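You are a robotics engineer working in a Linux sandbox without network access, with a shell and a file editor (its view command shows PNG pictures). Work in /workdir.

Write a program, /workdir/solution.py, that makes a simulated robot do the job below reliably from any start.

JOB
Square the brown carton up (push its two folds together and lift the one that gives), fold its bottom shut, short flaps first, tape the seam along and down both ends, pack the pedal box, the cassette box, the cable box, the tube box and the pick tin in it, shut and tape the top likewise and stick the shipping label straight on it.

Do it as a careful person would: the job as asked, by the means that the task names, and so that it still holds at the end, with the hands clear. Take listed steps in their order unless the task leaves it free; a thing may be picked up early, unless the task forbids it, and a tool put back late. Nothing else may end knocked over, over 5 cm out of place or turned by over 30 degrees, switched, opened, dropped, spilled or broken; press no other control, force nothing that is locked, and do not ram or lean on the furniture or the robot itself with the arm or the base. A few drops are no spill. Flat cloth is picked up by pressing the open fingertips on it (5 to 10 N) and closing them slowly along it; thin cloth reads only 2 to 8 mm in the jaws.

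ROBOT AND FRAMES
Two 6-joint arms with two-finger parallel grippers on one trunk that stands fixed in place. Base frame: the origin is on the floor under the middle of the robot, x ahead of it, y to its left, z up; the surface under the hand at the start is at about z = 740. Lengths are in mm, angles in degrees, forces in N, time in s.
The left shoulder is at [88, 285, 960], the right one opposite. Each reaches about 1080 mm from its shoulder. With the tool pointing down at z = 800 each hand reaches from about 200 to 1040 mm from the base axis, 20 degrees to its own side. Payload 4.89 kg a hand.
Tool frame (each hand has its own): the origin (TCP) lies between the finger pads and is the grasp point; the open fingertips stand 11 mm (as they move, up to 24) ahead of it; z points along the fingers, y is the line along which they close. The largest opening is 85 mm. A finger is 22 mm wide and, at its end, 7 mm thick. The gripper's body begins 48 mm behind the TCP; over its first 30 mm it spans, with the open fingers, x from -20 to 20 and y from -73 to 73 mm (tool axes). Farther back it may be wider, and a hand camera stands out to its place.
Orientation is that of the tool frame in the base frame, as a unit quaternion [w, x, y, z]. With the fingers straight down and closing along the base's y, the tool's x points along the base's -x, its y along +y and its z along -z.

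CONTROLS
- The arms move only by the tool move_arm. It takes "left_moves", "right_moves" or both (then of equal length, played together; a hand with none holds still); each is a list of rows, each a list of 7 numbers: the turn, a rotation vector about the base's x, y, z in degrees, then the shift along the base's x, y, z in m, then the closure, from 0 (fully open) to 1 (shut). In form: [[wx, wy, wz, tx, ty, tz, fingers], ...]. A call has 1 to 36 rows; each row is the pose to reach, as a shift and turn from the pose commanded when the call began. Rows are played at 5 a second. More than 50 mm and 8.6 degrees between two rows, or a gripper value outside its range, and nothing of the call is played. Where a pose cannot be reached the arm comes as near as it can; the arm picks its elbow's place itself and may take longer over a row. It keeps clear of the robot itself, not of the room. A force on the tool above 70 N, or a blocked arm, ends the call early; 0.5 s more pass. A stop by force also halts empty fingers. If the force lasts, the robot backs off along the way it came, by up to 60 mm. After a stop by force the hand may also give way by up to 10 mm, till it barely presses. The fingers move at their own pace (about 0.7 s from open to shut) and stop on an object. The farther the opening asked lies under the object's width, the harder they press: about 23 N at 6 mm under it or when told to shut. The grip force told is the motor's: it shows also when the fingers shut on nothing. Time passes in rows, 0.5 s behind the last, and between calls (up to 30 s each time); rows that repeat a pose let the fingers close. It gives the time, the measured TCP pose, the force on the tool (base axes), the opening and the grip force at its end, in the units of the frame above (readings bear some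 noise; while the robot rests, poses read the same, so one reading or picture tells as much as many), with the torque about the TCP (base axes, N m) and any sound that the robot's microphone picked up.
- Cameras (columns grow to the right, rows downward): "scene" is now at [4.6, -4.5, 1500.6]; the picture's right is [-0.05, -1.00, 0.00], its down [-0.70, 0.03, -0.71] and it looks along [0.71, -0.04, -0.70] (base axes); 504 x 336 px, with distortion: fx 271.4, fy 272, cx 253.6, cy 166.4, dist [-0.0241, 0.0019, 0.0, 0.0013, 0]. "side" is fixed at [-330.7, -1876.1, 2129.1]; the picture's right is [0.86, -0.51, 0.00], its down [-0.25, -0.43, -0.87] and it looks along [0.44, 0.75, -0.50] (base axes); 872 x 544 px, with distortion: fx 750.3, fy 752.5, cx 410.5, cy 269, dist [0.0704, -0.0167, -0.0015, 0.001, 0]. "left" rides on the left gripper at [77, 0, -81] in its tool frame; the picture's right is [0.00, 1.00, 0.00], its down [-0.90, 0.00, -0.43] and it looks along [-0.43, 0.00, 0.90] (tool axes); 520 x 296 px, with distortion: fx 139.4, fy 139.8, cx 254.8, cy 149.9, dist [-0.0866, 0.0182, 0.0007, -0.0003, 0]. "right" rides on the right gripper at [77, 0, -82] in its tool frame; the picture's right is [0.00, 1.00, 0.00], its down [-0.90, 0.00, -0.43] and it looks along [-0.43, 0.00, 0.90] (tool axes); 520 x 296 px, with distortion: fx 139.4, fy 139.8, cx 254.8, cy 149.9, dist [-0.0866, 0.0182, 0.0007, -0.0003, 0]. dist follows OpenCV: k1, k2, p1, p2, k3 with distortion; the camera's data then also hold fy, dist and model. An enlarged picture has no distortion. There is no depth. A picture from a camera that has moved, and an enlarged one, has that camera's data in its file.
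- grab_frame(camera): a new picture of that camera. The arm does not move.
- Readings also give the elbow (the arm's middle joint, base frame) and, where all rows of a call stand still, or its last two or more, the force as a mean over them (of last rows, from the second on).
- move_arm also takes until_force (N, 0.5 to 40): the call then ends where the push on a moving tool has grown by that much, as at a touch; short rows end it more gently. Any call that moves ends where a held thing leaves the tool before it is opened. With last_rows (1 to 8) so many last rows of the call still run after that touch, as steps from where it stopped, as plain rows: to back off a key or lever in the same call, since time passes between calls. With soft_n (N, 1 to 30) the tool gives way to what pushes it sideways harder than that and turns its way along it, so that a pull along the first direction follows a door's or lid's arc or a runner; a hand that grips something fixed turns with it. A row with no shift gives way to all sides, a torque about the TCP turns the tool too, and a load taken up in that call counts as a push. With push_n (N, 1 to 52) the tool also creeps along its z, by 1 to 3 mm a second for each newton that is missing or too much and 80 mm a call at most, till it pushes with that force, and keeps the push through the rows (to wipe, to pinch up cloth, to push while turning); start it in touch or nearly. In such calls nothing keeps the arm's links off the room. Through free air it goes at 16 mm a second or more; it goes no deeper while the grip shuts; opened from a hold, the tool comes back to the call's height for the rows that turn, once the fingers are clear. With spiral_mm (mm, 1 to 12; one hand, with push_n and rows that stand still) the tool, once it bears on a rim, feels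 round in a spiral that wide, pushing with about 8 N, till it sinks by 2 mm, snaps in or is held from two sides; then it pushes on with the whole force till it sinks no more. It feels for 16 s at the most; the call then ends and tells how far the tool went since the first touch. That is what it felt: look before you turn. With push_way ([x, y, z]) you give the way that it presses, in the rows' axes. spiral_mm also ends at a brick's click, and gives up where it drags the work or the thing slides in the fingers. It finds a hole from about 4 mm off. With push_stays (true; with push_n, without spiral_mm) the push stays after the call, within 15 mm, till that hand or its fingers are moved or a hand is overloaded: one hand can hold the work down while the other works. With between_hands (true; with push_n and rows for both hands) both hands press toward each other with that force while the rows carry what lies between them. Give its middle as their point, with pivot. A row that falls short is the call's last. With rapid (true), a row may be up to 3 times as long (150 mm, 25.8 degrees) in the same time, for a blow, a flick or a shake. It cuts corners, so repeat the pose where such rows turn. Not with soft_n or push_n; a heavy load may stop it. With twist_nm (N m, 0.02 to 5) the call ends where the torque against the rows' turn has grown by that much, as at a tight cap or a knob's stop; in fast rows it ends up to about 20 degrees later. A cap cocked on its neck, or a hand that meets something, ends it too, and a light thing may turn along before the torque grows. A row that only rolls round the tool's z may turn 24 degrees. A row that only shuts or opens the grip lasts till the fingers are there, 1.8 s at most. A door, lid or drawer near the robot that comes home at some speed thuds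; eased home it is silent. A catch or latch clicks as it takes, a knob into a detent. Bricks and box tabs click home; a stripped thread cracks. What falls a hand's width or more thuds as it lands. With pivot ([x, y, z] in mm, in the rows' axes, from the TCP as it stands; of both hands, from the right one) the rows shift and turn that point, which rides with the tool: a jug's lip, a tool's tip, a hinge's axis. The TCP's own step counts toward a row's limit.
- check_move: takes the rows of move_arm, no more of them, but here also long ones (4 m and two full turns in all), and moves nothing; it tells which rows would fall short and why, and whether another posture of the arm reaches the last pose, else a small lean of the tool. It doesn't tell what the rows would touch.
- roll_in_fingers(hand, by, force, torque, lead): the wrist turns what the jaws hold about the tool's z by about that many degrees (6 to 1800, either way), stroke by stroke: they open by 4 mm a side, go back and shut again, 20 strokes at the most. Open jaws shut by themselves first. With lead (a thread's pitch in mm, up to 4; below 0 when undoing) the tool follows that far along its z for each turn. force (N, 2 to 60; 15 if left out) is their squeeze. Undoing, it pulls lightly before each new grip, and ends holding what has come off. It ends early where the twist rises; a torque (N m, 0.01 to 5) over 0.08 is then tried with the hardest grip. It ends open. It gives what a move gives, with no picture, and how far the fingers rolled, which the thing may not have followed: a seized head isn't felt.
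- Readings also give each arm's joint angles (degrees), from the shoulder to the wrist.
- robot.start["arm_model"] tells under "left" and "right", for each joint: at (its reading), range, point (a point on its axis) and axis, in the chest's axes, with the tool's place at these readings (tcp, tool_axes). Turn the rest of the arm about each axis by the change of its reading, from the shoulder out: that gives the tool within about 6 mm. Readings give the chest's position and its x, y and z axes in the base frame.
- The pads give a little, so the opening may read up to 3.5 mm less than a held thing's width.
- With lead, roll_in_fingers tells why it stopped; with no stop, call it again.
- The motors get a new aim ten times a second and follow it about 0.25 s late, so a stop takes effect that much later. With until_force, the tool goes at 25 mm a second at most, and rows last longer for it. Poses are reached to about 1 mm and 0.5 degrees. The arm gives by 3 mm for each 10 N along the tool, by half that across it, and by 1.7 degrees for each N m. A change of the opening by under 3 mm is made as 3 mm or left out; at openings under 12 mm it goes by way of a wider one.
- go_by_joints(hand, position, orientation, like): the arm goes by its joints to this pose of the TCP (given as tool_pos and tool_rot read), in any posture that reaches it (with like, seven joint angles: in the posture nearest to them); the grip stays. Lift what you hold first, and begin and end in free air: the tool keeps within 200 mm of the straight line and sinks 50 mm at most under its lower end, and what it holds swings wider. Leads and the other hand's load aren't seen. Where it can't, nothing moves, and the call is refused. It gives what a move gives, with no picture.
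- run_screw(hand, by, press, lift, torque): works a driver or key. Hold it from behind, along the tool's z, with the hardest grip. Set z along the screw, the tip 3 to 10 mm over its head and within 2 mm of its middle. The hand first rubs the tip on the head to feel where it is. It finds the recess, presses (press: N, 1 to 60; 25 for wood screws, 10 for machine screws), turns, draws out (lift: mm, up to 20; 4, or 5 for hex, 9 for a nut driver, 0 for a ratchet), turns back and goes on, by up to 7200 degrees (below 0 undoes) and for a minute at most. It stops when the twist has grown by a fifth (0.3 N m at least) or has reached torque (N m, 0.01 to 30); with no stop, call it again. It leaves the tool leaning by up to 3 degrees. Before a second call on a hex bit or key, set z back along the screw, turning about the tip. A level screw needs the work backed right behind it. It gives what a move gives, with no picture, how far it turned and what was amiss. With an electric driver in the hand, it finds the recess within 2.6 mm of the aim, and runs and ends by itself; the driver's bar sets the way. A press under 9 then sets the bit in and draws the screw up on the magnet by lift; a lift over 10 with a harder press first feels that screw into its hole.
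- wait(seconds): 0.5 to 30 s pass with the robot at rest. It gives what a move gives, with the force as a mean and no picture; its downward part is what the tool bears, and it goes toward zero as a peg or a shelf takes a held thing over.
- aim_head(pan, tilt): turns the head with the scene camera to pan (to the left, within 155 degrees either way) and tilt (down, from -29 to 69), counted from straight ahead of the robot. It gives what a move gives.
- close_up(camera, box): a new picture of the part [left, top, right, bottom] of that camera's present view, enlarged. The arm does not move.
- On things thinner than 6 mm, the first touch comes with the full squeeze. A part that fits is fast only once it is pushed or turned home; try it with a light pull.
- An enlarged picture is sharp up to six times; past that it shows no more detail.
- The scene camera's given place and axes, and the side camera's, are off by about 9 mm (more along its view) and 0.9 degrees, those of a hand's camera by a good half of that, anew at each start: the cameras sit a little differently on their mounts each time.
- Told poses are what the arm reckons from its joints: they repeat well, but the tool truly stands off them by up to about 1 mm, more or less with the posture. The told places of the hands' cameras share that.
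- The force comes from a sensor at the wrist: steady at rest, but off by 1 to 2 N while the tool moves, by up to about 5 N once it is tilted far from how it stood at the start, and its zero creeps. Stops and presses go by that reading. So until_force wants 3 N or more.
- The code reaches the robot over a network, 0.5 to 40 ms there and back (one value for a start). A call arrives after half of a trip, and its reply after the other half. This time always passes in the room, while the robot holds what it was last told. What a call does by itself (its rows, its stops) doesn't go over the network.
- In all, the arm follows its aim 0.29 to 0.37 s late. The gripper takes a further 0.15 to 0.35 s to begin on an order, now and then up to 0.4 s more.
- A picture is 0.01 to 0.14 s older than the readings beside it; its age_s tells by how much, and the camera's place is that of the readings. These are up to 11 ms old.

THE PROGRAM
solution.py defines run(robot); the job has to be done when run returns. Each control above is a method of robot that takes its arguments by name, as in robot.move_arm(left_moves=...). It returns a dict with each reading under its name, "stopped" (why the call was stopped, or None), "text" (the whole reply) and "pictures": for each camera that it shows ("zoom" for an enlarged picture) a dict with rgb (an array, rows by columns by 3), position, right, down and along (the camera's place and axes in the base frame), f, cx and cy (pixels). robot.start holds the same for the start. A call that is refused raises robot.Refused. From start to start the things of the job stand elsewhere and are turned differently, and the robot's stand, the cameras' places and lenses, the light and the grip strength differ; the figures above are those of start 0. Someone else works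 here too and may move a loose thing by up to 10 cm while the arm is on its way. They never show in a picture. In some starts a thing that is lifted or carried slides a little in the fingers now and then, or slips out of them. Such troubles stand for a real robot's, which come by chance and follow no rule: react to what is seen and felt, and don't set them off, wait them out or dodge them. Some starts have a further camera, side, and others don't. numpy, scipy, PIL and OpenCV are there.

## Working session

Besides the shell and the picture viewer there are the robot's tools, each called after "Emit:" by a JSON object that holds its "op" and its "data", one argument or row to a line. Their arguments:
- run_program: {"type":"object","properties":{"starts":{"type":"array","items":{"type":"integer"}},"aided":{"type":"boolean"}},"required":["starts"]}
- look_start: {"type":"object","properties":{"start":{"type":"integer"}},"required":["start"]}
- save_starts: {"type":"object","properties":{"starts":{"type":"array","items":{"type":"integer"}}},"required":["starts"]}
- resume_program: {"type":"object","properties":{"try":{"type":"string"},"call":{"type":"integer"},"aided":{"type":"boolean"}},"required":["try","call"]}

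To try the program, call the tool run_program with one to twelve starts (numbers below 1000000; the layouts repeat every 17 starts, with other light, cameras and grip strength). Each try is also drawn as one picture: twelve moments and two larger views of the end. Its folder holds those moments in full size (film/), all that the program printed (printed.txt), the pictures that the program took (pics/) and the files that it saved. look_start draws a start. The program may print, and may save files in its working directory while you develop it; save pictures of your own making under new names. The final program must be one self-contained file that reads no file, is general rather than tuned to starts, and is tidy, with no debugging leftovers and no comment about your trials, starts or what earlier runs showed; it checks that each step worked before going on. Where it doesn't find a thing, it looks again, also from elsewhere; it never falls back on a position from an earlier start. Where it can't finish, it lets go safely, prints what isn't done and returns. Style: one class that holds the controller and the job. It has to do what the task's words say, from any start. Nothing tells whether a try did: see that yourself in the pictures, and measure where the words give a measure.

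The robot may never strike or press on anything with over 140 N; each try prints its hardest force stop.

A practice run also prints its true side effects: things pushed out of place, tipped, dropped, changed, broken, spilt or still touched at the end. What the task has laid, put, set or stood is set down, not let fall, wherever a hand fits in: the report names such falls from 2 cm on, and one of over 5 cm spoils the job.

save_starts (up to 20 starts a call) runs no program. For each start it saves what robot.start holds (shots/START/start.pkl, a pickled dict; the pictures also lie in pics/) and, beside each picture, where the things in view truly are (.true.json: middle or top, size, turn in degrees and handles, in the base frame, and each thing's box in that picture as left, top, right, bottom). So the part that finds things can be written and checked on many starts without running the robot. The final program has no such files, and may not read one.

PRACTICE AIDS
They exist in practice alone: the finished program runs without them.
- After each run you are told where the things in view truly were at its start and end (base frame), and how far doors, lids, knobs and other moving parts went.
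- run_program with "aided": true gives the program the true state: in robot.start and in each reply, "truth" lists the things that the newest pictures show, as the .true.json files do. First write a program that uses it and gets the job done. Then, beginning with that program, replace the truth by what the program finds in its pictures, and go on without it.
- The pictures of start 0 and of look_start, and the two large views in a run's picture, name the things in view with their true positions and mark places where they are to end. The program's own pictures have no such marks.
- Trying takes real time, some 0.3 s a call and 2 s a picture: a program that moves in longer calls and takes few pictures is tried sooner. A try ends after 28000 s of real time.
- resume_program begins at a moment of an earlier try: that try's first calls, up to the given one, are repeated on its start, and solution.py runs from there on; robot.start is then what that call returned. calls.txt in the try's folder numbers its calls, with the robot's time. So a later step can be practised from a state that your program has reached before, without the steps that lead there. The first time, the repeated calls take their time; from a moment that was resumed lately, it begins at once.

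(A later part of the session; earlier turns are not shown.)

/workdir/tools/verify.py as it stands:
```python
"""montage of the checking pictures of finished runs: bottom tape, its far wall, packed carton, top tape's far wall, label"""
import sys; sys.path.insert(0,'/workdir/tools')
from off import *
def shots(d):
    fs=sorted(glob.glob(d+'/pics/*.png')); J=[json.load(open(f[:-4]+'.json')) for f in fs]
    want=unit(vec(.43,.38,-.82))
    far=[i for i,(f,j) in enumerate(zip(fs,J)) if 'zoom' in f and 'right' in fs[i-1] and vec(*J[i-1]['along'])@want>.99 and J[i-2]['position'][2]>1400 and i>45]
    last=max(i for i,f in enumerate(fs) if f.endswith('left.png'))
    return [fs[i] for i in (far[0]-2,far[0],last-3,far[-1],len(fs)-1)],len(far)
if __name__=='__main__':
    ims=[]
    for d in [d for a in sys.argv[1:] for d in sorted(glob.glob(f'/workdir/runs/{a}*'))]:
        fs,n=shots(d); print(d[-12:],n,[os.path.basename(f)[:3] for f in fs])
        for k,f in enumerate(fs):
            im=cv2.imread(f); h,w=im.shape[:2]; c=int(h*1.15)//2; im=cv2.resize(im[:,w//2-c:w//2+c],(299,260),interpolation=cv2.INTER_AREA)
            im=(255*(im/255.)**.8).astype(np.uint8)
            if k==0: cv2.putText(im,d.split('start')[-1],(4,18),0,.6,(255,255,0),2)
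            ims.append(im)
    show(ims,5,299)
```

Emit:
{"op": "run_program", "data": {
  "starts": [122,123,124,125,126,127,128,129,130,131]
}}

```text
start 122: the program ran to its end; ended at 810 s after 491 calls; force stops 0; side effects: none; picture: runs/113_start122/film.png
truly, at the start (base frame, mm): pedal box middle [839.0, 334.0, 764.0], turned -88.0 degrees; brown carton inside top [732.0, 46.0, 818.0], turned -92.0 degrees; cassette box middle [749.0, 335.0, 780.0], turned -93.0 degrees; cable box middle [654.0, 346.0, 759.0], turned -87.0 degrees; tube box middle [808.0, 222.0, 762.0], turned -3.0 degrees; pick tin middle [668.0, 231.0, 755.0], turned 3.0 degrees; shipping label middle [872.0, -531.0, 815.0], turned -81.0 degrees; red tape gun middle [739.0, -324.0, 769.0], turned 14.0 degrees; brown carton right bottom flap middle [684.0, -137.0, 744.0], turned to -0.0 degrees (shut 90.0, open 0.0); brown carton back bottom flap middle [682.0, -102.0, 751.0], turned to 0.0 degrees (shut 90.0, open 0.0); brown carton back wall middle [771.0, -106.0, 751.0], turned to 178.0 degrees (shut 90.0, open 0.0); brown carton back top flap middle [859.0, -109.0, 751.0], turned to 0.0 degrees (shut 90.0, open 0.0); white order tray middle [744.0, 295.0, 746.0], turned -91.0 degrees; brown carton front bottom flap middle [688.0, 48.0, 742.0], turned to 0.0 degrees (shut 90.0, open 0.0); brown carton left bottom flap middle [693.0, 83.0, 748.0], turned to 0.0 degrees (shut 90.0, open 0.0); brown carton left wall middle [778.0, 79.0, 748.0], turned to 2.0 degrees (shut 90.0, open 0.0)
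truly, at the end (base frame, mm): brown carton middle [760.0, 44.0, 792.0], turned -42.0 degrees; pedal box middle [667.0, 29.0, 767.0], turned 48.0 degrees; brown carton inside top [709.0, -14.0, 748.0], turned -42.0 degrees; cassette box middle [779.0, -64.0, 783.0], turned -131.0 degrees; cable box middle [738.0, -22.0, 761.0], turned 49.0 degrees; tube box middle [670.0, 32.0, 805.0], turned 49.0 degrees; pick tin middle [737.0, -26.0, 787.0], turned 49.0 degrees; shipping label middle [681.0, -35.0, 845.0], turned 48.0 degrees; label feeder middle [871.0, -531.0, 777.0], turned -80.0 degrees; red tape gun middle [736.0, -322.0, 769.0], turned 14.0 degrees; white order tray middle [744.0, 295.0, 746.0], turned -91.0 degrees
truly, parts that move: brown carton right bottom flap turns from 90 (shut) to 0 (open) degrees: -0 at the start, -0 to 97.9 on the way, 89.7 at the end; brown carton back bottom flap turns from 90 (shut) to 0 (open) degrees: 0 at the start, 0 to 90.3 on the way, 90 at the end; brown carton back wall turns from 90 (shut) to 0 (open) degrees: 178 at the start, 89.2 to 178 on the way, 92.4 at the end; brown carton back top flap turns from 90 (shut) to 0 (open) degrees: 0 at the start, -37.8 to 90.3 on the way, 90.2 at the end; brown carton front bottom flap turns from 90 (shut) to 0 (open) degrees: 0 at the start, 0 to 90.3 on the way, 90 at the end; brown carton left bottom flap turns from 90 (shut) to 0 (open) degrees: 0 at the start, 0 to 99 on the way, 89.7 at the end; brown carton left wall turns from 90 (shut) to 0 (open) degrees: 2 at the start, 2 to 90.8 on the way, 87.6 at the end; brown carton left top flap turns from 90 (shut) to 0 (open) degrees: 0 at the start, 0 to 98.2 on the way, 89.9 at the end
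The carton is packed, taped and labelled.

start 123: the program ran to its end; ended at 1195 s after 761 calls; force stops 5, the hardest at 70 N; side effects: none; picture: runs/113_start123/film.png
truly, at the start (base frame, mm): brown carton middle [621.0, -77.0, 742.0], turned -19.0 degrees; pedal box middle [507.0, 300.0, 764.0], turned 84.0 degrees; brown carton inside top [606.0, -119.0, 818.0], turned -19.0 degrees; cassette box middle [596.0, 286.0, 780.0], turned 79.0 degrees; cable box middle [688.0, 262.0, 759.0], turned 85.0 degrees; tube box middle [554.0, 406.0, 762.0], turned 169.0 degrees; pick tin middle [691.0, 378.0, 755.0], turned 175.0 degrees; shipping label middle [645.0, -586.0, 815.0], turned -71.0 degrees; brown carton front bottom flap middle [591.0, -161.0, 742.0], turned to 0.0 degrees (shut 90.0, open 0.0); brown carton left bottom flap middle [559.0, -146.0, 748.0], turned to 0.0 degrees (shut 90.0, open 0.0); white order tray middle [607.0, 325.0, 746.0], turned 81.0 degrees; brown carton back bottom flap middle [733.0, -211.0, 751.0], turned to 0.0 degrees (shut 90.0, open 0.0); brown carton left wall middle [587.0, -66.0, 748.0], turned to 2.0 degrees (shut 90.0, open 0.0); brown carton back wall middle [762.0, -127.0, 751.0], turned to 178.0 degrees (shut 90.0, open 0.0); red tape gun middle [652.0, -394.0, 769.0], turned -1.0 degrees; brown carton left top flap middle [615.0, 15.0, 748.0], turned to 0.0 degrees (shut 90.0, open 0.0)
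truly, at the end (base frame, mm): brown carton middle [757.0, 46.0, 792.0], turned -41.0 degrees; pedal box middle [665.0, 31.0, 767.0], turned 48.0 degrees; brown carton inside top [706.0, -12.0, 748.0], turned -41.0 degrees; cassette box middle [772.0, -64.0, 783.0], turned 49.0 degrees; cable box middle [729.0, -25.0, 761.0], turned 50.0 degrees; tube box middle [662.0, 33.0, 805.0], turned -131.0 degrees; pick tin middle [730.0, -24.0, 787.0], turned -131.0 degrees; shipping label middle [680.0, -35.0, 845.0], turned 48.0 degrees; label feeder middle [644.0, -587.0, 777.0], turned -72.0 degrees; red tape gun middle [651.0, -391.0, 769.0], turned 0.0 degrees; white order tray middle [607.0, 325.0, 746.0], turned 81.0 degrees
truly, parts that move: brown carton front bottom flap turns from 90 (shut) to 0 (open) degrees: 0 at the start, -0.8 to 90.3 on the way, 90 at the end; brown carton left bottom flap turns from 90 (shut) to 0 (open) degrees: 0 at the start, 0 to 99.4 on the way, 89.7 at the end; brown carton back bottom flap turns from 90 (shut) to 0 (open) degrees: 0 at the start, 0 to 90.3 on the way, 90 at the end; brown carton left wall turns from 90 (shut) to 0 (open) degrees: 2 at the start, 2 to 90.9 on the way, 87.5 at the end; brown carton back wall turns from 90 (shut) to 0 (open) degrees: 178 at the start, 89.1 to 178 on the way, 92.5 at the end; brown carton left top flap turns from 90 (shut) to 0 (open) degrees: 0 at the start, 0 to 98.4 on the way, 89.8 at the end; brown carton front top flap turns from 90 (shut) to 0 (open) degrees: 0 at the start, 0 to 90.3 on the way, 90.2 at the end; brown carton right bottom flap turns from 90 (shut) to 0 (open) degrees: -0 at the start, -0.1 to 98.7 on the way, 89.7 at the end
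Trying again: the flat carton does not slide into place.
Trying again: the tape gun slipped out of the fingers.
Trying again: stopped in row 4 (right hand): the force on the tool passed its limit at 70 N (the readings are from after the stop); the commanded pose is now the measured one.
Trying again: stopped in row 5 (right hand): the force on the tool passed its limit at 70 N (the readings are from after the stop); the commanded pose is now the measured one.
Trying again: stopped in row 9 (right hand): the force on the tool passed its limit at 70 N (the readings are from after the stop); the commanded pose is now the measured one.
Trying again: stopped in row 9 (right hand): the force on the tool passed its limit at 70 N (the readings are from after the stop); the commanded pose is now the measured one.
Trying again: a pose is out of reach.
Trying again: stopped in row 9 (right hand): the force on the tool passed its limit at 70 N (the readings are from after the stop); the commanded pose is now the measured one.
The carton is packed, taped and labelled.

start 124: the program ran to its end; ended at 769 s after 468 calls; force stops 0; side effects: none; picture: runs/113_start124/film.png
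truly, at the start (base frame, mm): pedal box middle [720.0, 401.0, 764.0], turned -78.0 degrees; brown carton inside top [582.0, 0.0, 818.0], turned -80.0 degrees; cassette box middle [631.0, 388.0, 780.0], turned -83.0 degrees; cable box middle [535.0, 383.0, 759.0], turned -77.0 degrees; tube box middle [707.0, 286.0, 762.0], turned 7.0 degrees; pick tin middle [568.0, 272.0, 755.0], turned 13.0 degrees; shipping label middle [686.0, -529.0, 815.0], turned -109.0 degrees; white order tray middle [632.0, 347.0, 746.0], turned -81.0 degrees; brown carton back bottom flap middle [566.0, -155.0, 751.0], turned to 0.0 degrees (shut 90.0, open 0.0); brown carton back wall middle [654.0, -139.0, 751.0], turned to 178.0 degrees (shut 90.0, open 0.0); brown carton right bottom flap middle [576.0, -189.0, 744.0], turned to -0.0 degrees (shut 90.0, open 0.0); brown carton back top flap middle [741.0, -123.0, 751.0], turned to 0.0 degrees (shut 90.0, open 0.0); red tape gun middle [649.0, -335.0, 769.0], turned -14.0 degrees; brown carton right top flap middle [743.0, -158.0, 744.0], turned to -0.0 degrees (shut 90.0, open 0.0); brown carton front bottom flap middle [539.0, -8.0, 742.0], turned to 0.0 degrees (shut 90.0, open 0.0); brown carton left bottom flap middle [536.0, 27.0, 748.0], turned to 0.0 degrees (shut 90.0, open 0.0)
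truly, at the end (base frame, mm): brown carton middle [757.0, 46.0, 792.0], turned -41.0 degrees; pedal box middle [665.0, 31.0, 767.0], turned 49.0 degrees; brown carton inside top [707.0, -12.0, 748.0], turned -41.0 degrees; cassette box middle [773.0, -59.0, 783.0], turned 49.0 degrees; cable box middle [732.0, -18.0, 761.0], turned 50.0 degrees; tube box middle [662.0, 34.0, 805.0], turned 49.0 degrees; pick tin middle [730.0, -23.0, 787.0], turned 50.0 degrees; shipping label middle [676.0, -34.0, 845.0], turned 50.0 degrees; label feeder middle [684.0, -528.0, 777.0], turned -108.0 degrees; red tape gun middle [654.0, -334.0, 769.0], turned -17.0 degrees; white order tray middle [632.0, 347.0, 746.0], turned -81.0 degrees
truly, parts that move: brown carton back bottom flap turns from 90 (shut) to 0 (open) degrees: 0 at the start, 0 to 90.3 on the way, 90 at the end; brown carton back wall turns from 90 (shut) to 0 (open) degrees: 178 at the start, 89.5 to 178 on the way, 90.9 at the end; brown carton right bottom flap turns from 90 (shut) to 0 (open) degrees: -0 at the start, -0 to 97.3 on the way, 89.7 at the end; brown carton back top flap turns from 90 (shut) to 0 (open) degrees: 0 at the start, -38.2 to 90.3 on the way, 90.2 at the end; brown carton right top flap turns from 90 (shut) to 0 (open) degrees: -0 at the start, -0 to 97.1 on the way, 89.8 at the end; brown carton front bottom flap turns from 90 (shut) to 0 (open) degrees: 0 at the start, -0.7 to 90.3 on the way, 90 at the end; brown carton left bottom flap turns from 90 (shut) to 0 (open) degrees: 0 at the start, 0 to 97.8 on the way, 89.7 at the end; brown carton left wall turns from 90 (shut) to 0 (open) degrees: 2 at the start, 2 to 90.5 on the way, 89.1 at the end
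The carton is packed, taped and labelled.

start 125: the program ran to its end; ended at 836 s after 494 calls; force stops 0; side effects: none; picture: runs/113_start125/film.png
truly, at the start (base frame, mm): pedal box middle [823.0, 439.0, 764.0], turned -84.0 degrees; brown carton inside top [602.0, 55.0, 818.0], turned -71.0 degrees; cassette box middle [733.0, 435.0, 780.0], turned -89.0 degrees; cable box middle [637.0, 440.0, 759.0], turned -83.0 degrees; tube box middle [798.0, 326.0, 762.0], turned 1.0 degrees; pick tin middle [658.0, 326.0, 755.0], turned 7.0 degrees; shipping label middle [697.0, -521.0, 815.0], turned -63.0 degrees; brown carton back bottom flap middle [608.0, -102.0, 751.0], turned to 0.0 degrees (shut 90.0, open 0.0); brown carton right bottom flap middle [623.0, -134.0, 744.0], turned to -0.0 degrees (shut 90.0, open 0.0); brown carton back wall middle [692.0, -73.0, 751.0], turned to 178.0 degrees (shut 90.0, open 0.0); brown carton right wall middle [703.0, -107.0, 744.0], turned to 2.0 degrees (shut 90.0, open 0.0); white order tray middle [730.0, 395.0, 746.0], turned -87.0 degrees; red tape gun middle [682.0, -308.0, 769.0], turned 7.0 degrees; brown carton front bottom flap middle [560.0, 40.0, 742.0], turned to 0.0 degrees (shut 90.0, open 0.0); brown carton left bottom flap middle [552.0, 75.0, 748.0], turned to 0.0 degrees (shut 90.0, open 0.0); brown carton back top flap middle [776.0, -45.0, 751.0], turned to 0.0 degrees (shut 90.0, open 0.0)
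truly, at the end (base frame, mm): brown carton middle [754.0, 50.0, 792.0], turned -39.0 degrees; pedal box middle [664.0, 30.0, 767.0], turned 52.0 degrees; brown carton inside top [705.0, -10.0, 748.0], turned -39.0 degrees; cassette box middle [774.0, -55.0, 783.0], turned 53.0 degrees; cable box middle [728.0, -20.0, 761.0], turned 52.0 degrees; tube box middle [662.0, 37.0, 805.0], turned 51.0 degrees; pick tin middle [730.0, -16.0, 787.0], turned 52.0 degrees; shipping label middle [677.0, -34.0, 845.0], turned 51.0 degrees; label feeder middle [686.0, -526.0, 777.0], turned -63.0 degrees; white order tray middle [730.0, 395.0, 746.0], turned -87.0 degrees; red tape gun middle [682.0, -306.0, 769.0], turned 7.0 degrees
truly, parts that move: brown carton back bottom flap turns from 90 (shut) to 0 (open) degrees: 0 at the start, 0 to 90.3 on the way, 90 at the end; brown carton right bottom flap turns from 90 (shut) to 0 (open) degrees: -0 at the start, -0 to 97.5 on the way, 89.7 at the end; brown carton back wall turns from 90 (shut) to 0 (open) degrees: 178 at the start, 89 to 178 on the way, 91.3 at the end; brown carton right wall turns from 90 (shut) to 0 (open) degrees: 2 at the start, 2 to 91 on the way, 88.7 at the end; brown carton front bottom flap turns from 90 (shut) to 0 (open) degrees: 0 at the start, -0.3 to 90.3 on the way, 90 at the end; brown carton left bottom flap turns from 90 (shut) to 0 (open) degrees: 0 at the start, 0 to 98.8 on the way, 89.7 at the end; brown carton back top flap turns from 90 (shut) to 0 (open) degrees: 0 at the start, -38.5 to 90.3 on the way, 90.2 at the end; brown carton left top flap turns from 90 (shut) to 0 (open) degrees: 0 at the start, 0 to 98.8 on the way, 89.8 at the end
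The carton is packed, taped and labelled.

start 126: the program ran to its end; ended at 863 s after 529 calls; force stops 0; side effects: none; picture: runs/113_start126/film.png
truly, at the start (base frame, mm): pedal box middle [796.0, 305.0, 764.0], turned -90.0 degrees; brown carton inside top [644.0, 12.0, 818.0], turned -89.0 degrees; cassette box middle [706.0, 309.0, 780.0], turned -95.0 degrees; cable box middle [612.0, 323.0, 759.0], turned -89.0 degrees; tube box middle [761.0, 194.0, 762.0], turned -5.0 degrees; pick tin middle [621.0, 208.0, 755.0], turned 1.0 degrees; shipping label middle [786.0, -491.0, 815.0], turned -91.0 degrees; brown carton back bottom flap middle [602.0, -139.0, 751.0], turned to 0.0 degrees (shut 90.0, open 0.0); white order tray middle [699.0, 269.0, 746.0], turned -93.0 degrees; red tape gun middle [668.0, -316.0, 769.0], turned -2.0 degrees; brown carton back wall middle [691.0, -137.0, 751.0], turned to 178.0 degrees (shut 90.0, open 0.0); brown carton front bottom flap middle [599.0, 11.0, 742.0], turned to 0.0 degrees (shut 90.0, open 0.0); brown carton back top flap middle [780.0, -135.0, 751.0], turned to 0.0 degrees (shut 90.0, open 0.0); brown carton left bottom flap middle [603.0, 46.0, 748.0], turned to 0.0 degrees (shut 90.0, open 0.0); brown carton left wall middle [687.0, 48.0, 748.0], turned to 2.0 degrees (shut 90.0, open 0.0); brown carton left top flap middle [772.0, 50.0, 748.0], turned to 0.0 degrees (shut 90.0, open 0.0)
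truly, at the end (base frame, mm): brown carton middle [760.0, 47.0, 792.0], turned -41.0 degrees; pedal box middle [669.0, 32.0, 767.0], turned -131.0 degrees; brown carton inside top [710.0, -11.0, 748.0], turned -41.0 degrees; cassette box middle [777.0, -62.0, 783.0], turned -132.0 degrees; cable box middle [736.0, -19.0, 761.0], turned 50.0 degrees; tube box middle [669.0, 33.0, 805.0], turned 49.0 degrees; pick tin middle [737.0, -25.0, 787.0], turned 50.0 degrees; shipping label middle [682.0, -35.0, 845.0], turned 51.0 degrees; label feeder middle [784.0, -491.0, 777.0], turned -91.0 degrees; red tape gun middle [668.0, -342.0, 769.0], turned -2.0 degrees; white order tray middle [699.0, 269.0, 746.0], turned -93.0 degrees
truly, parts that move: brown carton back bottom flap turns from 90 (shut) to 0 (open) degrees: 0 at the start, 0 to 90.3 on the way, 90 at the end; brown carton back wall turns from 90 (shut) to 0 (open) degrees: 178 at the start, 89.1 to 178 on the way, 91.6 at the end; brown carton front bottom flap turns from 90 (shut) to 0 (open) degrees: 0 at the start, -0.5 to 90.3 on the way, 90 at the end; brown carton back top flap turns from 90 (shut) to 0 (open) degrees: 0 at the start, -38.5 to 90.3 on the way, 90.2 at the end; brown carton left bottom flap turns from 90 (shut) to 0 (open) degrees: 0 at the start, 0 to 98.8 on the way, 89.7 at the end; brown carton left wall turns from 90 (shut) to 0 (open) degrees: 2 at the start, 2 to 91 on the way, 88.4 at the end; brown carton left top flap turns from 90 (shut) to 0 (open) degrees: 0 at the start, 0 to 98.2 on the way, 89.9 at the end; brown carton front top flap turns from 90 (shut) to 0 (open) degrees: 0 at the start, 0 to 90.3 on the way, 90.2 at the end
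The carton is packed, taped and labelled.

start 127: the program ran to its end; ended at 816 s after 508 calls; force stops 0; side effects: none; picture: runs/113_start127/film.png
truly, at the start (base frame, mm): pedal box middle [934.0, 326.0, 764.0], turned -105.0 degrees; brown carton inside top [761.0, -47.0, 818.0], turned 9.0 degrees; cassette box middle [848.0, 353.0, 780.0], turned -110.0 degrees; cable box middle [761.0, 392.0, 759.0], turned -104.0 degrees; tube box middle [871.0, 228.0, 762.0], turned -20.0 degrees; pick tin middle [740.0, 278.0, 755.0], turned -14.0 degrees; shipping label middle [787.0, -559.0, 815.0], turned -115.0 degrees; brown carton left bottom flap middle [732.0, -92.0, 748.0], turned to 0.0 degrees (shut 90.0, open 0.0); red tape gun middle [784.0, -366.0, 769.0], turned -8.0 degrees; brown carton front bottom flap middle [767.0, -90.0, 742.0], turned to 0.0 degrees (shut 90.0, open 0.0); brown carton left wall middle [719.0, -8.0, 748.0], turned to 2.0 degrees (shut 90.0, open 0.0)
truly, at the end (base frame, mm): brown carton middle [769.0, 47.0, 792.0], turned -41.0 degrees; pedal box middle [676.0, 33.0, 767.0], turned -131.0 degrees; brown carton inside top [718.0, -11.0, 748.0], turned -41.0 degrees; cassette box middle [784.0, -65.0, 783.0], turned -132.0 degrees; cable box middle [746.0, -21.0, 761.0], turned -131.0 degrees; tube box middle [673.0, 35.0, 805.0], turned 48.0 degrees; pick tin middle [744.0, -25.0, 787.0], turned 50.0 degrees; shipping label middle [689.0, -35.0, 845.0], turned 49.0 degrees; label feeder middle [784.0, -558.0, 777.0], turned -115.0 degrees; red tape gun middle [784.0, -364.0, 769.0], turned -8.0 degrees
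truly, parts that move: brown carton left bottom flap turns from 90 (shut) to 0 (open) degrees: 0 at the start, 0 to 99.2 on the way, 89.7 at the end; brown carton front bottom flap turns from 90 (shut) to 0 (open) degrees: 0 at the start, -0.1 to 90.3 on the way, 90 at the end; brown carton left wall turns from 90 (shut) to 0 (open) degrees: 2 at the start, 2 to 92 on the way, 87.5 at the end; brown carton front top flap turns from 90 (shut) to 0 (open) degrees: 0 at the start, -0.3 to 90.3 on the way, 90.2 at the end; brown carton left top flap turns from 90 (shut) to 0 (open) degrees: 0 at the start, 0 to 99 on the way, 89.9 at the end; brown carton back top flap turns from 90 (shut) to 0 (open) degrees: 0 at the start, -38.3 to 90.3 on the way, 90.2 at the end; brown carton back wall turns from 90 (shut) to 0 (open) degrees: 178 at the start, 88 to 178 on the way, 92.5 at the end; brown carton right top flap turns from 90 (shut) to 0 (open) degrees: -0 at the start, -0 to 99.2 on the way, 89.9 at the end
The carton is packed, taped and labelled.

start 128: the program ran to its end; ended at 876 s after 521 calls; force stops 0; side effects: none; picture: runs/113_start128/film.png
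truly, at the start (base frame, mm): pedal box middle [681.0, 445.0, 764.0], turned 91.0 degrees; brown carton inside top [737.0, 179.0, 818.0], turned -97.0 degrees; cassette box middle [771.0, 442.0, 780.0], turned 86.0 degrees; cable box middle [865.0, 428.0, 759.0], turned 92.0 degrees; tube box middle [715.0, 556.0, 762.0], turned 176.0 degrees; pick tin middle [855.0, 543.0, 755.0], turned -178.0 degrees; shipping label middle [838.0, -374.0, 815.0], turned -67.0 degrees; brown carton back bottom flap middle [674.0, 36.0, 751.0], turned to 0.0 degrees (shut 90.0, open 0.0); brown carton back wall middle [762.0, 25.0, 751.0], turned to 178.0 degrees (shut 90.0, open 0.0); brown carton front bottom flap middle [693.0, 185.0, 742.0], turned to 0.0 degrees (shut 90.0, open 0.0); red tape gun middle [786.0, -184.0, 769.0], turned -6.0 degrees; brown carton left bottom flap middle [701.0, 219.0, 748.0], turned to 0.0 degrees (shut 90.0, open 0.0); brown carton back top flap middle [851.0, 14.0, 751.0], turned to 0.0 degrees (shut 90.0, open 0.0); brown carton left wall middle [785.0, 209.0, 748.0], turned to 2.0 degrees (shut 90.0, open 0.0)
truly, at the end (base frame, mm): brown carton middle [772.0, 65.0, 792.0], turned -43.0 degrees; pedal box middle [682.0, 57.0, 767.0], turned -133.0 degrees; brown carton inside top [720.0, 9.0, 748.0], turned -43.0 degrees; cassette box middle [787.0, -41.0, 783.0], turned 47.0 degrees; cable box middle [746.0, -3.0, 761.0], turned -131.0 degrees; tube box middle [684.0, 56.0, 805.0], turned -133.0 degrees; pick tin middle [749.0, -2.0, 787.0], turned -132.0 degrees; shipping label middle [691.0, -13.0, 845.0], turned 47.0 degrees; white order tray middle [777.0, 481.0, 746.0], turned 88.0 degrees; label feeder middle [838.0, -374.0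, 777.0], turned -66.0 degrees
truly, parts that move: brown carton back bottom flap turns from 90 (shut) to 0 (open) degrees: 0 at the start, 0 to 90.3 on the way, 90 at the end; brown carton back wall turns from 90 (shut) to 0 (open) degrees: 178 at the start, 88.4 to 178 on the way, 92.2 at the end; brown carton front bottom flap turns from 90 (shut) to 0 (open) degrees: 0 at the start, 0 to 90.3 on the way, 90 at the end; brown carton left bottom flap turns from 90 (shut) to 0 (open) degrees: 0 at the start, 0 to 100 on the way, 89.7 at the end; brown carton back top flap turns from 90 (shut) to 0 (open) degrees: 0 at the start, -38.5 to 90.3 on the way, 90.2 at the end; brown carton left wall turns from 90 (shut) to 0 (open) degrees: 2 at the start, 2 to 91.6 on the way, 87.8 at the end; brown carton left top flap turns from 90 (shut) to 0 (open) degrees: 0 at the start, 0 to 99.2 on the way, 89.9 at the end; brown carton front top flap turns from 90 (shut) to 0 (open) degrees: 0 at the start, -0.5 to 90.3 on the way, 90.2 at the end
Trying again: the tape does not cover the seam and both ends.
The carton is packed, taped and labelled.

start 129: the program ran to its end; ended at 897 s after 554 calls; force stops 0; side effects: none; picture: runs/113_start129/film.png
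truly, at the start (base frame, mm): brown carton middle [718.0, 112.0, 742.0], turned -70.0 degrees; pedal box middle [840.0, 415.0, 764.0], turned -89.0 degrees; brown carton inside top [676.0, 97.0, 818.0], turned -70.0 degrees; cassette box middle [750.0, 418.0, 780.0], turned -94.0 degrees; cable box middle [656.0, 432.0, 759.0], turned -88.0 degrees; tube box middle [806.0, 304.0, 762.0], turned -4.0 degrees; pick tin middle [667.0, 316.0, 755.0], turned 2.0 degrees; shipping label middle [764.0, -434.0, 815.0], turned -76.0 degrees; brown carton back bottom flap middle [685.0, -59.0, 751.0], turned to 0.0 degrees (shut 90.0, open 0.0); brown carton back wall middle [769.0, -29.0, 751.0], turned to 178.0 degrees (shut 90.0, open 0.0); red tape gun middle [754.0, -241.0, 769.0], turned 1.0 degrees; brown carton front bottom flap middle [635.0, 82.0, 742.0], turned to 0.0 degrees (shut 90.0, open 0.0); brown carton left bottom flap middle [626.0, 117.0, 748.0], turned to 0.0 degrees (shut 90.0, open 0.0); white order tray middle [744.0, 378.0, 746.0], turned -92.0 degrees; brown carton back top flap middle [852.0, 1.0, 751.0], turned to 0.0 degrees (shut 90.0, open 0.0); brown carton left wall middle [706.0, 146.0, 748.0], turned to 2.0 degrees (shut 90.0, open 0.0)
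truly, at the end (base frame, mm): brown carton middle [748.0, 58.0, 792.0], turned -41.0 degrees; pedal box middle [656.0, 40.0, 767.0], turned 50.0 degrees; brown carton inside top [698.0, -1.0, 748.0], turned -41.0 degrees; cassette box middle [763.0, -52.0, 783.0], turned -130.0 degrees; cable box middle [724.0, -9.0, 761.0], turned 51.0 degrees; tube box middle [652.0, 45.0, 805.0], turned 50.0 degrees; pick tin middle [726.0, -9.0, 787.0], turned 50.0 degrees; shipping label middle [671.0, -22.0, 845.0], turned 50.0 degrees; label feeder middle [764.0, -434.0, 777.0], turned -76.0 degrees; white order tray middle [744.0, 378.0, 746.0], turned -92.0 degrees
truly, parts that move: brown carton back bottom flap turns from 90 (shut) to 0 (open) degrees: 0 at the start, 0 to 90.3 on the way, 90 at the end; brown carton back wall turns from 90 (shut) to 0 (open) degrees: 178 at the start, 89.4 to 178 on the way, 92.5 at the end; brown carton front bottom flap turns from 90 (shut) to 0 (open) degrees: 0 at the start, -0.5 to 90.3 on the way, 90 at the end; brown carton left bottom flap turns from 90 (shut) to 0 (open) degrees: 0 at the start, 0 to 99.1 on the way, 89.7 at the end; brown carton back top flap turns from 90 (shut) to 0 (open) degrees: 0 at the start, -38.1 to 90.3 on the way, 90.2 at the end; brown carton left wall turns from 90 (shut) to 0 (open) degrees: 2 at the start, 2 to 90.6 on the way, 87.5 at the end; brown carton left top flap turns from 90 (shut) to 0 (open) degrees: 0 at the start, 0 to 98.9 on the way, 89.9 at the end; brown carton front top flap turns from 90 (shut) to 0 (open) degrees: 0 at the start, 0 to 90.3 on the way, 90.2 at the end
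Trying again: the fingers do not get round the tube box.
The carton is packed, taped and labelled.

start 130: the program ran to its end; ended at 856 s after 515 calls; force stops 0; side effects: none; picture: runs/113_start130/film.png
truly, at the start (base frame, mm): pedal box middle [713.0, 258.0, 764.0], turned 94.0 degrees; brown carton inside top [720.0, -25.0, 818.0], turned -62.0 degrees; cassette box middle [803.0, 259.0, 780.0], turned 89.0 degrees; cable box middle [898.0, 250.0, 759.0], turned 95.0 degrees; tube box middle [742.0, 370.0, 762.0], turned 179.0 degrees; pick tin middle [882.0, 364.0, 755.0], turned -175.0 degrees; shipping label middle [916.0, -549.0, 815.0], turned -75.0 degrees; brown carton front bottom flap middle [681.0, -46.0, 742.0], turned to 0.0 degrees (shut 90.0, open 0.0); brown carton left bottom flap middle [668.0, -13.0, 748.0], turned to 0.0 degrees (shut 90.0, open 0.0); brown carton back bottom flap middle [751.0, -179.0, 751.0], turned to 0.0 degrees (shut 90.0, open 0.0); white order tray middle [808.0, 299.0, 746.0], turned 91.0 degrees; brown carton right bottom flap middle [771.0, -208.0, 744.0], turned to -0.0 degrees (shut 90.0, open 0.0); brown carton left wall middle [743.0, 27.0, 748.0], turned to 2.0 degrees (shut 90.0, open 0.0); brown carton back wall middle [830.0, -137.0, 751.0], turned to 178.0 degrees (shut 90.0, open 0.0); brown carton left top flap middle [818.0, 66.0, 748.0], turned to 0.0 degrees (shut 90.0, open 0.0); brown carton right wall middle [846.0, -168.0, 744.0], turned to 2.0 degrees (shut 90.0, open 0.0)
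truly, at the end (base frame, mm): brown carton middle [756.0, 44.0, 792.0], turned -41.0 degrees; pedal box middle [665.0, 29.0, 767.0], turned -131.0 degrees; brown carton inside top [705.0, -14.0, 748.0], turned -41.0 degrees; cassette box middle [771.0, -66.0, 783.0], turned 49.0 degrees; cable box middle [725.0, -24.0, 761.0], turned -131.0 degrees; tube box middle [665.0, 32.0, 805.0], turned -131.0 degrees; pick tin middle [729.0, -24.0, 787.0], turned -131.0 degrees; shipping label middle [681.0, -38.0, 845.0], turned 49.0 degrees; red tape gun middle [792.0, -367.0, 769.0], turned 3.0 degrees; label feeder middle [913.0, -550.0, 777.0], turned -75.0 degrees
truly, parts that move: brown carton front bottom flap turns from 90 (shut) to 0 (open) degrees: 0 at the start, -0.4 to 90.3 on the way, 90 at the end; brown carton left bottom flap turns from 90 (shut) to 0 (open) degrees: 0 at the start, 0 to 98.4 on the way, 89.7 at the end; brown carton back bottom flap turns from 90 (shut) to 0 (open) degrees: 0 at the start, 0 to 90.3 on the way, 90 at the end; brown carton right bottom flap turns from 90 (shut) to 0 (open) degrees: -0 at the start, -0.1 to 98.2 on the way, 89.7 at the end; brown carton left wall turns from 90 (shut) to 0 (open) degrees: 2 at the start, 2 to 92.5 on the way, 87.5 at the end; brown carton back wall turns from 90 (shut) to 0 (open) degrees: 178 at the start, 87.5 to 178 on the way, 92.5 at the end; brown carton left top flap turns from 90 (shut) to 0 (open) degrees: 0 at the start, 0 to 98.2 on the way, 89.9 at the end; brown carton right wall turns from 90 (shut) to 0 (open) degrees: 2 at the start, 2 to 92.5 on the way, 87.5 at the end
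The carton is packed, taped and labelled.

start 131: the program ran to its end; ended at 898 s after 545 calls; force stops 0; side effects: none; picture: runs/113_start131/film.png
truly, at the start (base frame, mm): pedal box middle [871.0, 372.0, 764.0], turned -87.0 degrees; brown carton inside top [720.0, 40.0, 818.0], turned -68.0 degrees; cassette box middle [781.0, 371.0, 780.0], turned -92.0 degrees; cable box middle [686.0, 381.0, 759.0], turned -86.0 degrees; tube box middle [842.0, 260.0, 762.0], turned -2.0 degrees; pick tin middle [702.0, 266.0, 755.0], turned 4.0 degrees; shipping label middle [812.0, -489.0, 815.0], turned -110.0 degrees; white order tray middle [776.0, 331.0, 746.0], turned -90.0 degrees; brown carton back bottom flap middle [734.0, -116.0, 751.0], turned to 0.0 degrees (shut 90.0, open 0.0); brown carton front bottom flap middle [679.0, 23.0, 742.0], turned to 0.0 degrees (shut 90.0, open 0.0); brown carton left bottom flap middle [670.0, 58.0, 748.0], turned to 0.0 degrees (shut 90.0, open 0.0); brown carton left wall middle [749.0, 89.0, 748.0], turned to 2.0 degrees (shut 90.0, open 0.0); brown carton back wall middle [816.0, -83.0, 751.0], turned to 178.0 degrees (shut 90.0, open 0.0); brown carton left top flap middle [828.0, 120.0, 748.0], turned to 0.0 degrees (shut 90.0, open 0.0); red tape gun middle [767.0, -276.0, 769.0], turned 6.0 degrees; brown carton right wall middle [829.0, -116.0, 744.0], turned to 2.0 degrees (shut 90.0, open 0.0)
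truly, at the end (base frame, mm): brown carton middle [764.0, 44.0, 792.0], turned -41.0 degrees; pedal box middle [670.0, 27.0, 767.0], turned 49.0 degrees; brown carton inside top [713.0, -14.0, 748.0], turned -41.0 degrees; cassette box middle [778.0, -65.0, 783.0], turned -132.0 degrees; cable box middle [737.0, -24.0, 761.0], turned 49.0 degrees; tube box middle [666.0, 36.0, 805.0], turned 48.0 degrees; pick tin middle [737.0, -26.0, 787.0], turned 49.0 degrees; shipping label middle [681.0, -36.0, 845.0], turned 49.0 degrees; label feeder middle [811.0, -488.0, 777.0], turned -109.0 degrees; white order tray middle [776.0, 331.0, 746.0], turned -90.0 degrees
truly, parts that move: brown carton back bottom flap turns from 90 (shut) to 0 (open) degrees: 0 at the start, 0 to 90.3 on the way, 90 at the end; brown carton front bottom flap turns from 90 (shut) to 0 (open) degrees: 0 at the start, -1.1 to 90.3 on the way, 90 at the end; brown carton left bottom flap turns from 90 (shut) to 0 (open) degrees: 0 at the start, 0 to 99.1 on the way, 89.7 at the end; brown carton left wall turns from 90 (shut) to 0 (open) degrees: 2 at the start, 2 to 91.5 on the way, 87.7 at the end; brown carton back wall turns from 90 (shut) to 0 (open) degrees: 178 at the start, 88.6 to 178 on the way, 92.3 at the end; brown carton left top flap turns from 90 (shut) to 0 (open) degrees: 0 at the start, 0 to 98 on the way, 89.9 at the end; brown carton right wall turns from 90 (shut) to 0 (open) degrees: 2 at the start, 2 to 91.4 on the way, 87.7 at the end; brown carton front top flap turns from 90 (shut) to 0 (open) degrees: 0 at the start, 0 to 90.3 on the way, 90.2 at the end
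Trying again: the fingers do not get down beside the folds.
Trying again: the fingers do not get down beside the folds.
The carton is packed, taped and labelled.
```

```bash
cd /workdir && md5sum solution.py packer.py && rm -f tmp/m.png; python3 tools/verify.py '113_start12[2-6]' && ls runs | tail -12
```

```text
1685613c9cc7514cfbc266afd1c12656  solution.py
1685613c9cc7514cfbc266afd1c12656  packer.py
113_start122 2 ['210', '213', '400', '493', '541']
113_start123 2 ['291', '294', '479', '780', '819']
113_start124 2 ['198', '202', '384', '477', '517']
113_start125 2 ['209', '213', '404', '496', '545']
113_start126 2 ['247', '251', '436', '531', '580']
112_start111
112_start115
113_start122
113_start123
113_start124
113_start125
113_start126
113_start127
113_start128
113_start129
113_start130
113_start131
```

View /workdir/tmp/m.png

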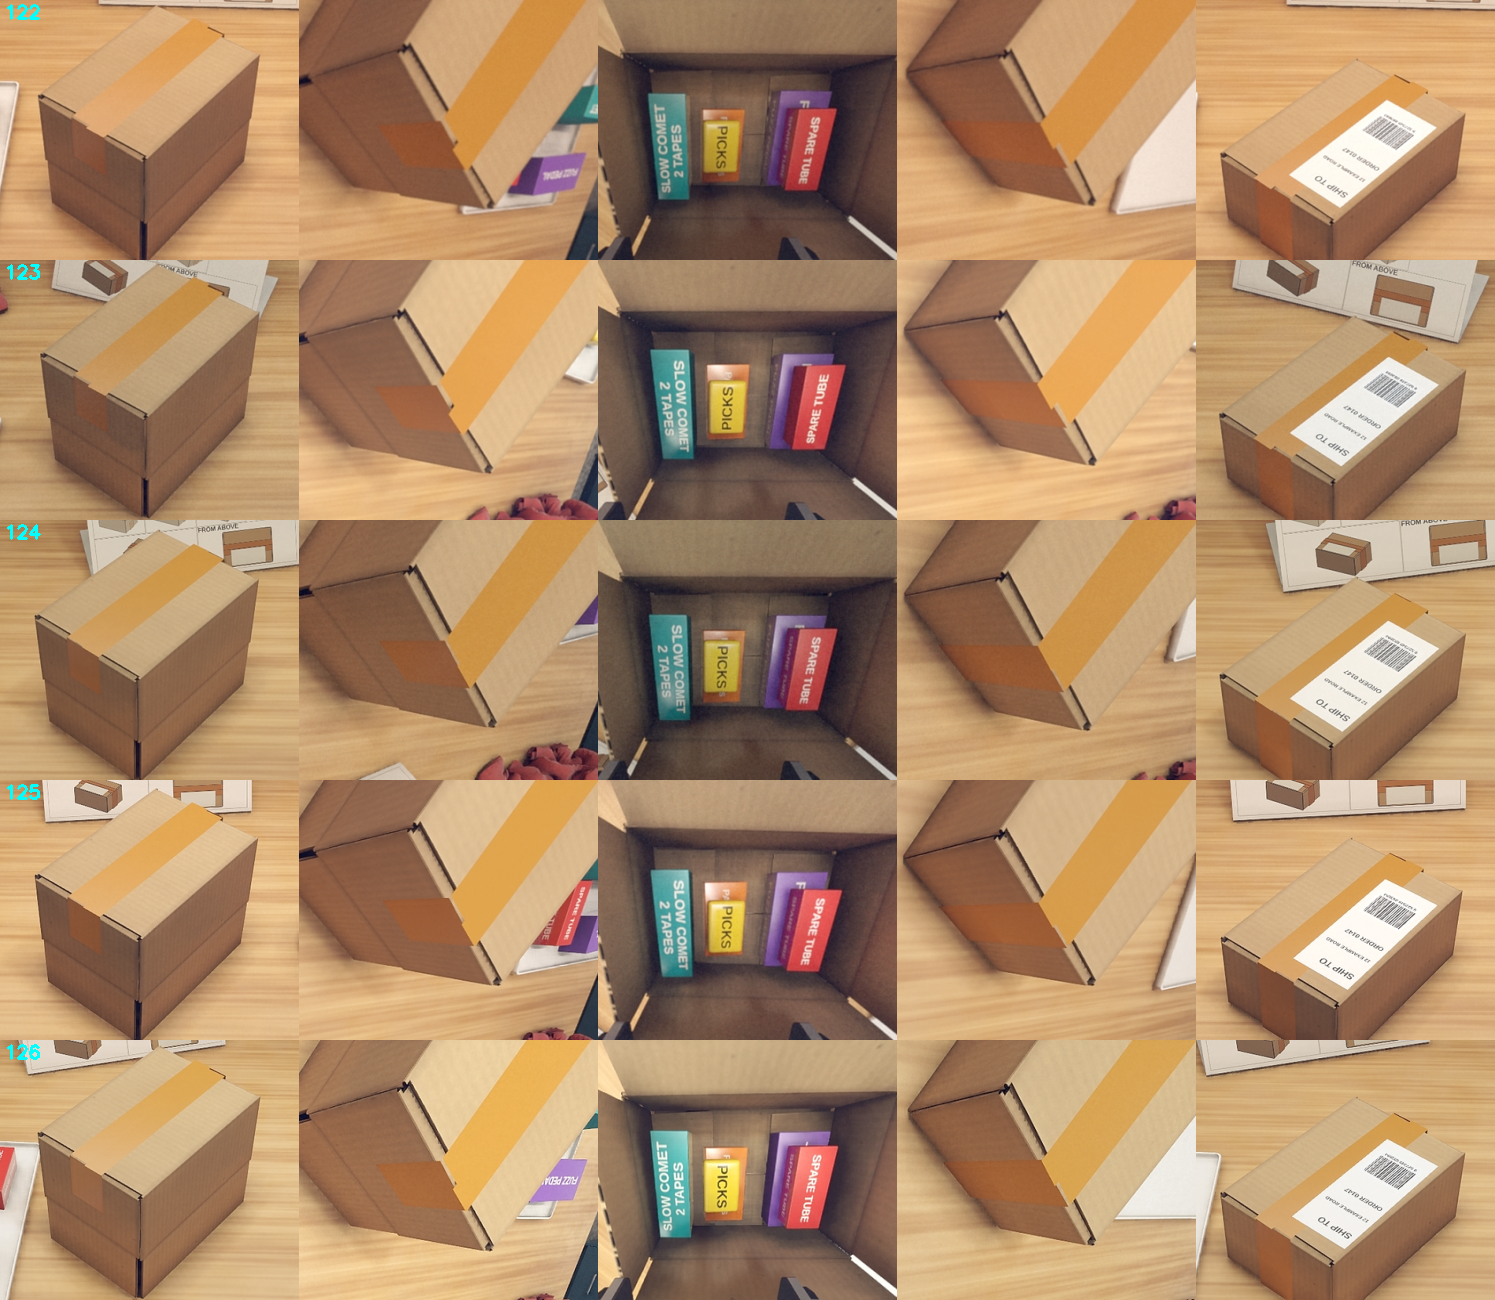

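```bash
cd /workdir && rm -f tmp/m.png; python3 tools/verify.py '113_start12[7-9]' '113_start13'; cat runs/113_start123/printed.txt; echo ----; cat runs/113_start128/printed.txt; echo ---; cat runs/113_start131/printed.txt
```

```text
113_start127 2 ['219', '223', '409', '505', '559']
113_start128 3 ['201', '204', '454', '534', '573']
113_start129 2 ['234', '237', '466', '557', '606']
113_start130 2 ['235', '238', '425', '518', '567']
113_start131 2 ['257', '260', '449', '542', '596']
Trying again: the flat carton does not slide into place.
Trying again: the tape gun slipped out of the fingers.
Trying again: stopped in row 4 (right hand): the force on the tool passed its limit at 70 N (the readings are from after the stop); the commanded pose is now the measured one.
Trying again: stopped in row 5 (right hand): the force on the tool passed its limit at 70 N (the readings are from after the stop); the commanded pose is now the measured one.
Trying again: stopped in row 9 (right hand): the force on the tool passed its limit at 70 N (the readings are from after the stop); the commanded pose is now the measured one.
Trying again: stopped in row 9 (right hand): the force on the tool passed its limit at 70 N (the readings are from after the stop); the commanded pose is now the measured one.
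Trying again: a pose is out of reach.
Trying again: stopped in row 9 (right hand): the force on the tool passed its limit at 70 N (the readings are from after the stop); the commanded pose is now the measured one.
The carton is packed, taped and labelled.
----
Trying again: the tape does not cover the seam and both ends.
The carton is packed, taped and labelled.
---
Trying again: the fingers do not get down beside the folds.
Trying again: the fingers do not get down beside the folds.
The carton is packed, taped and labelled.
```

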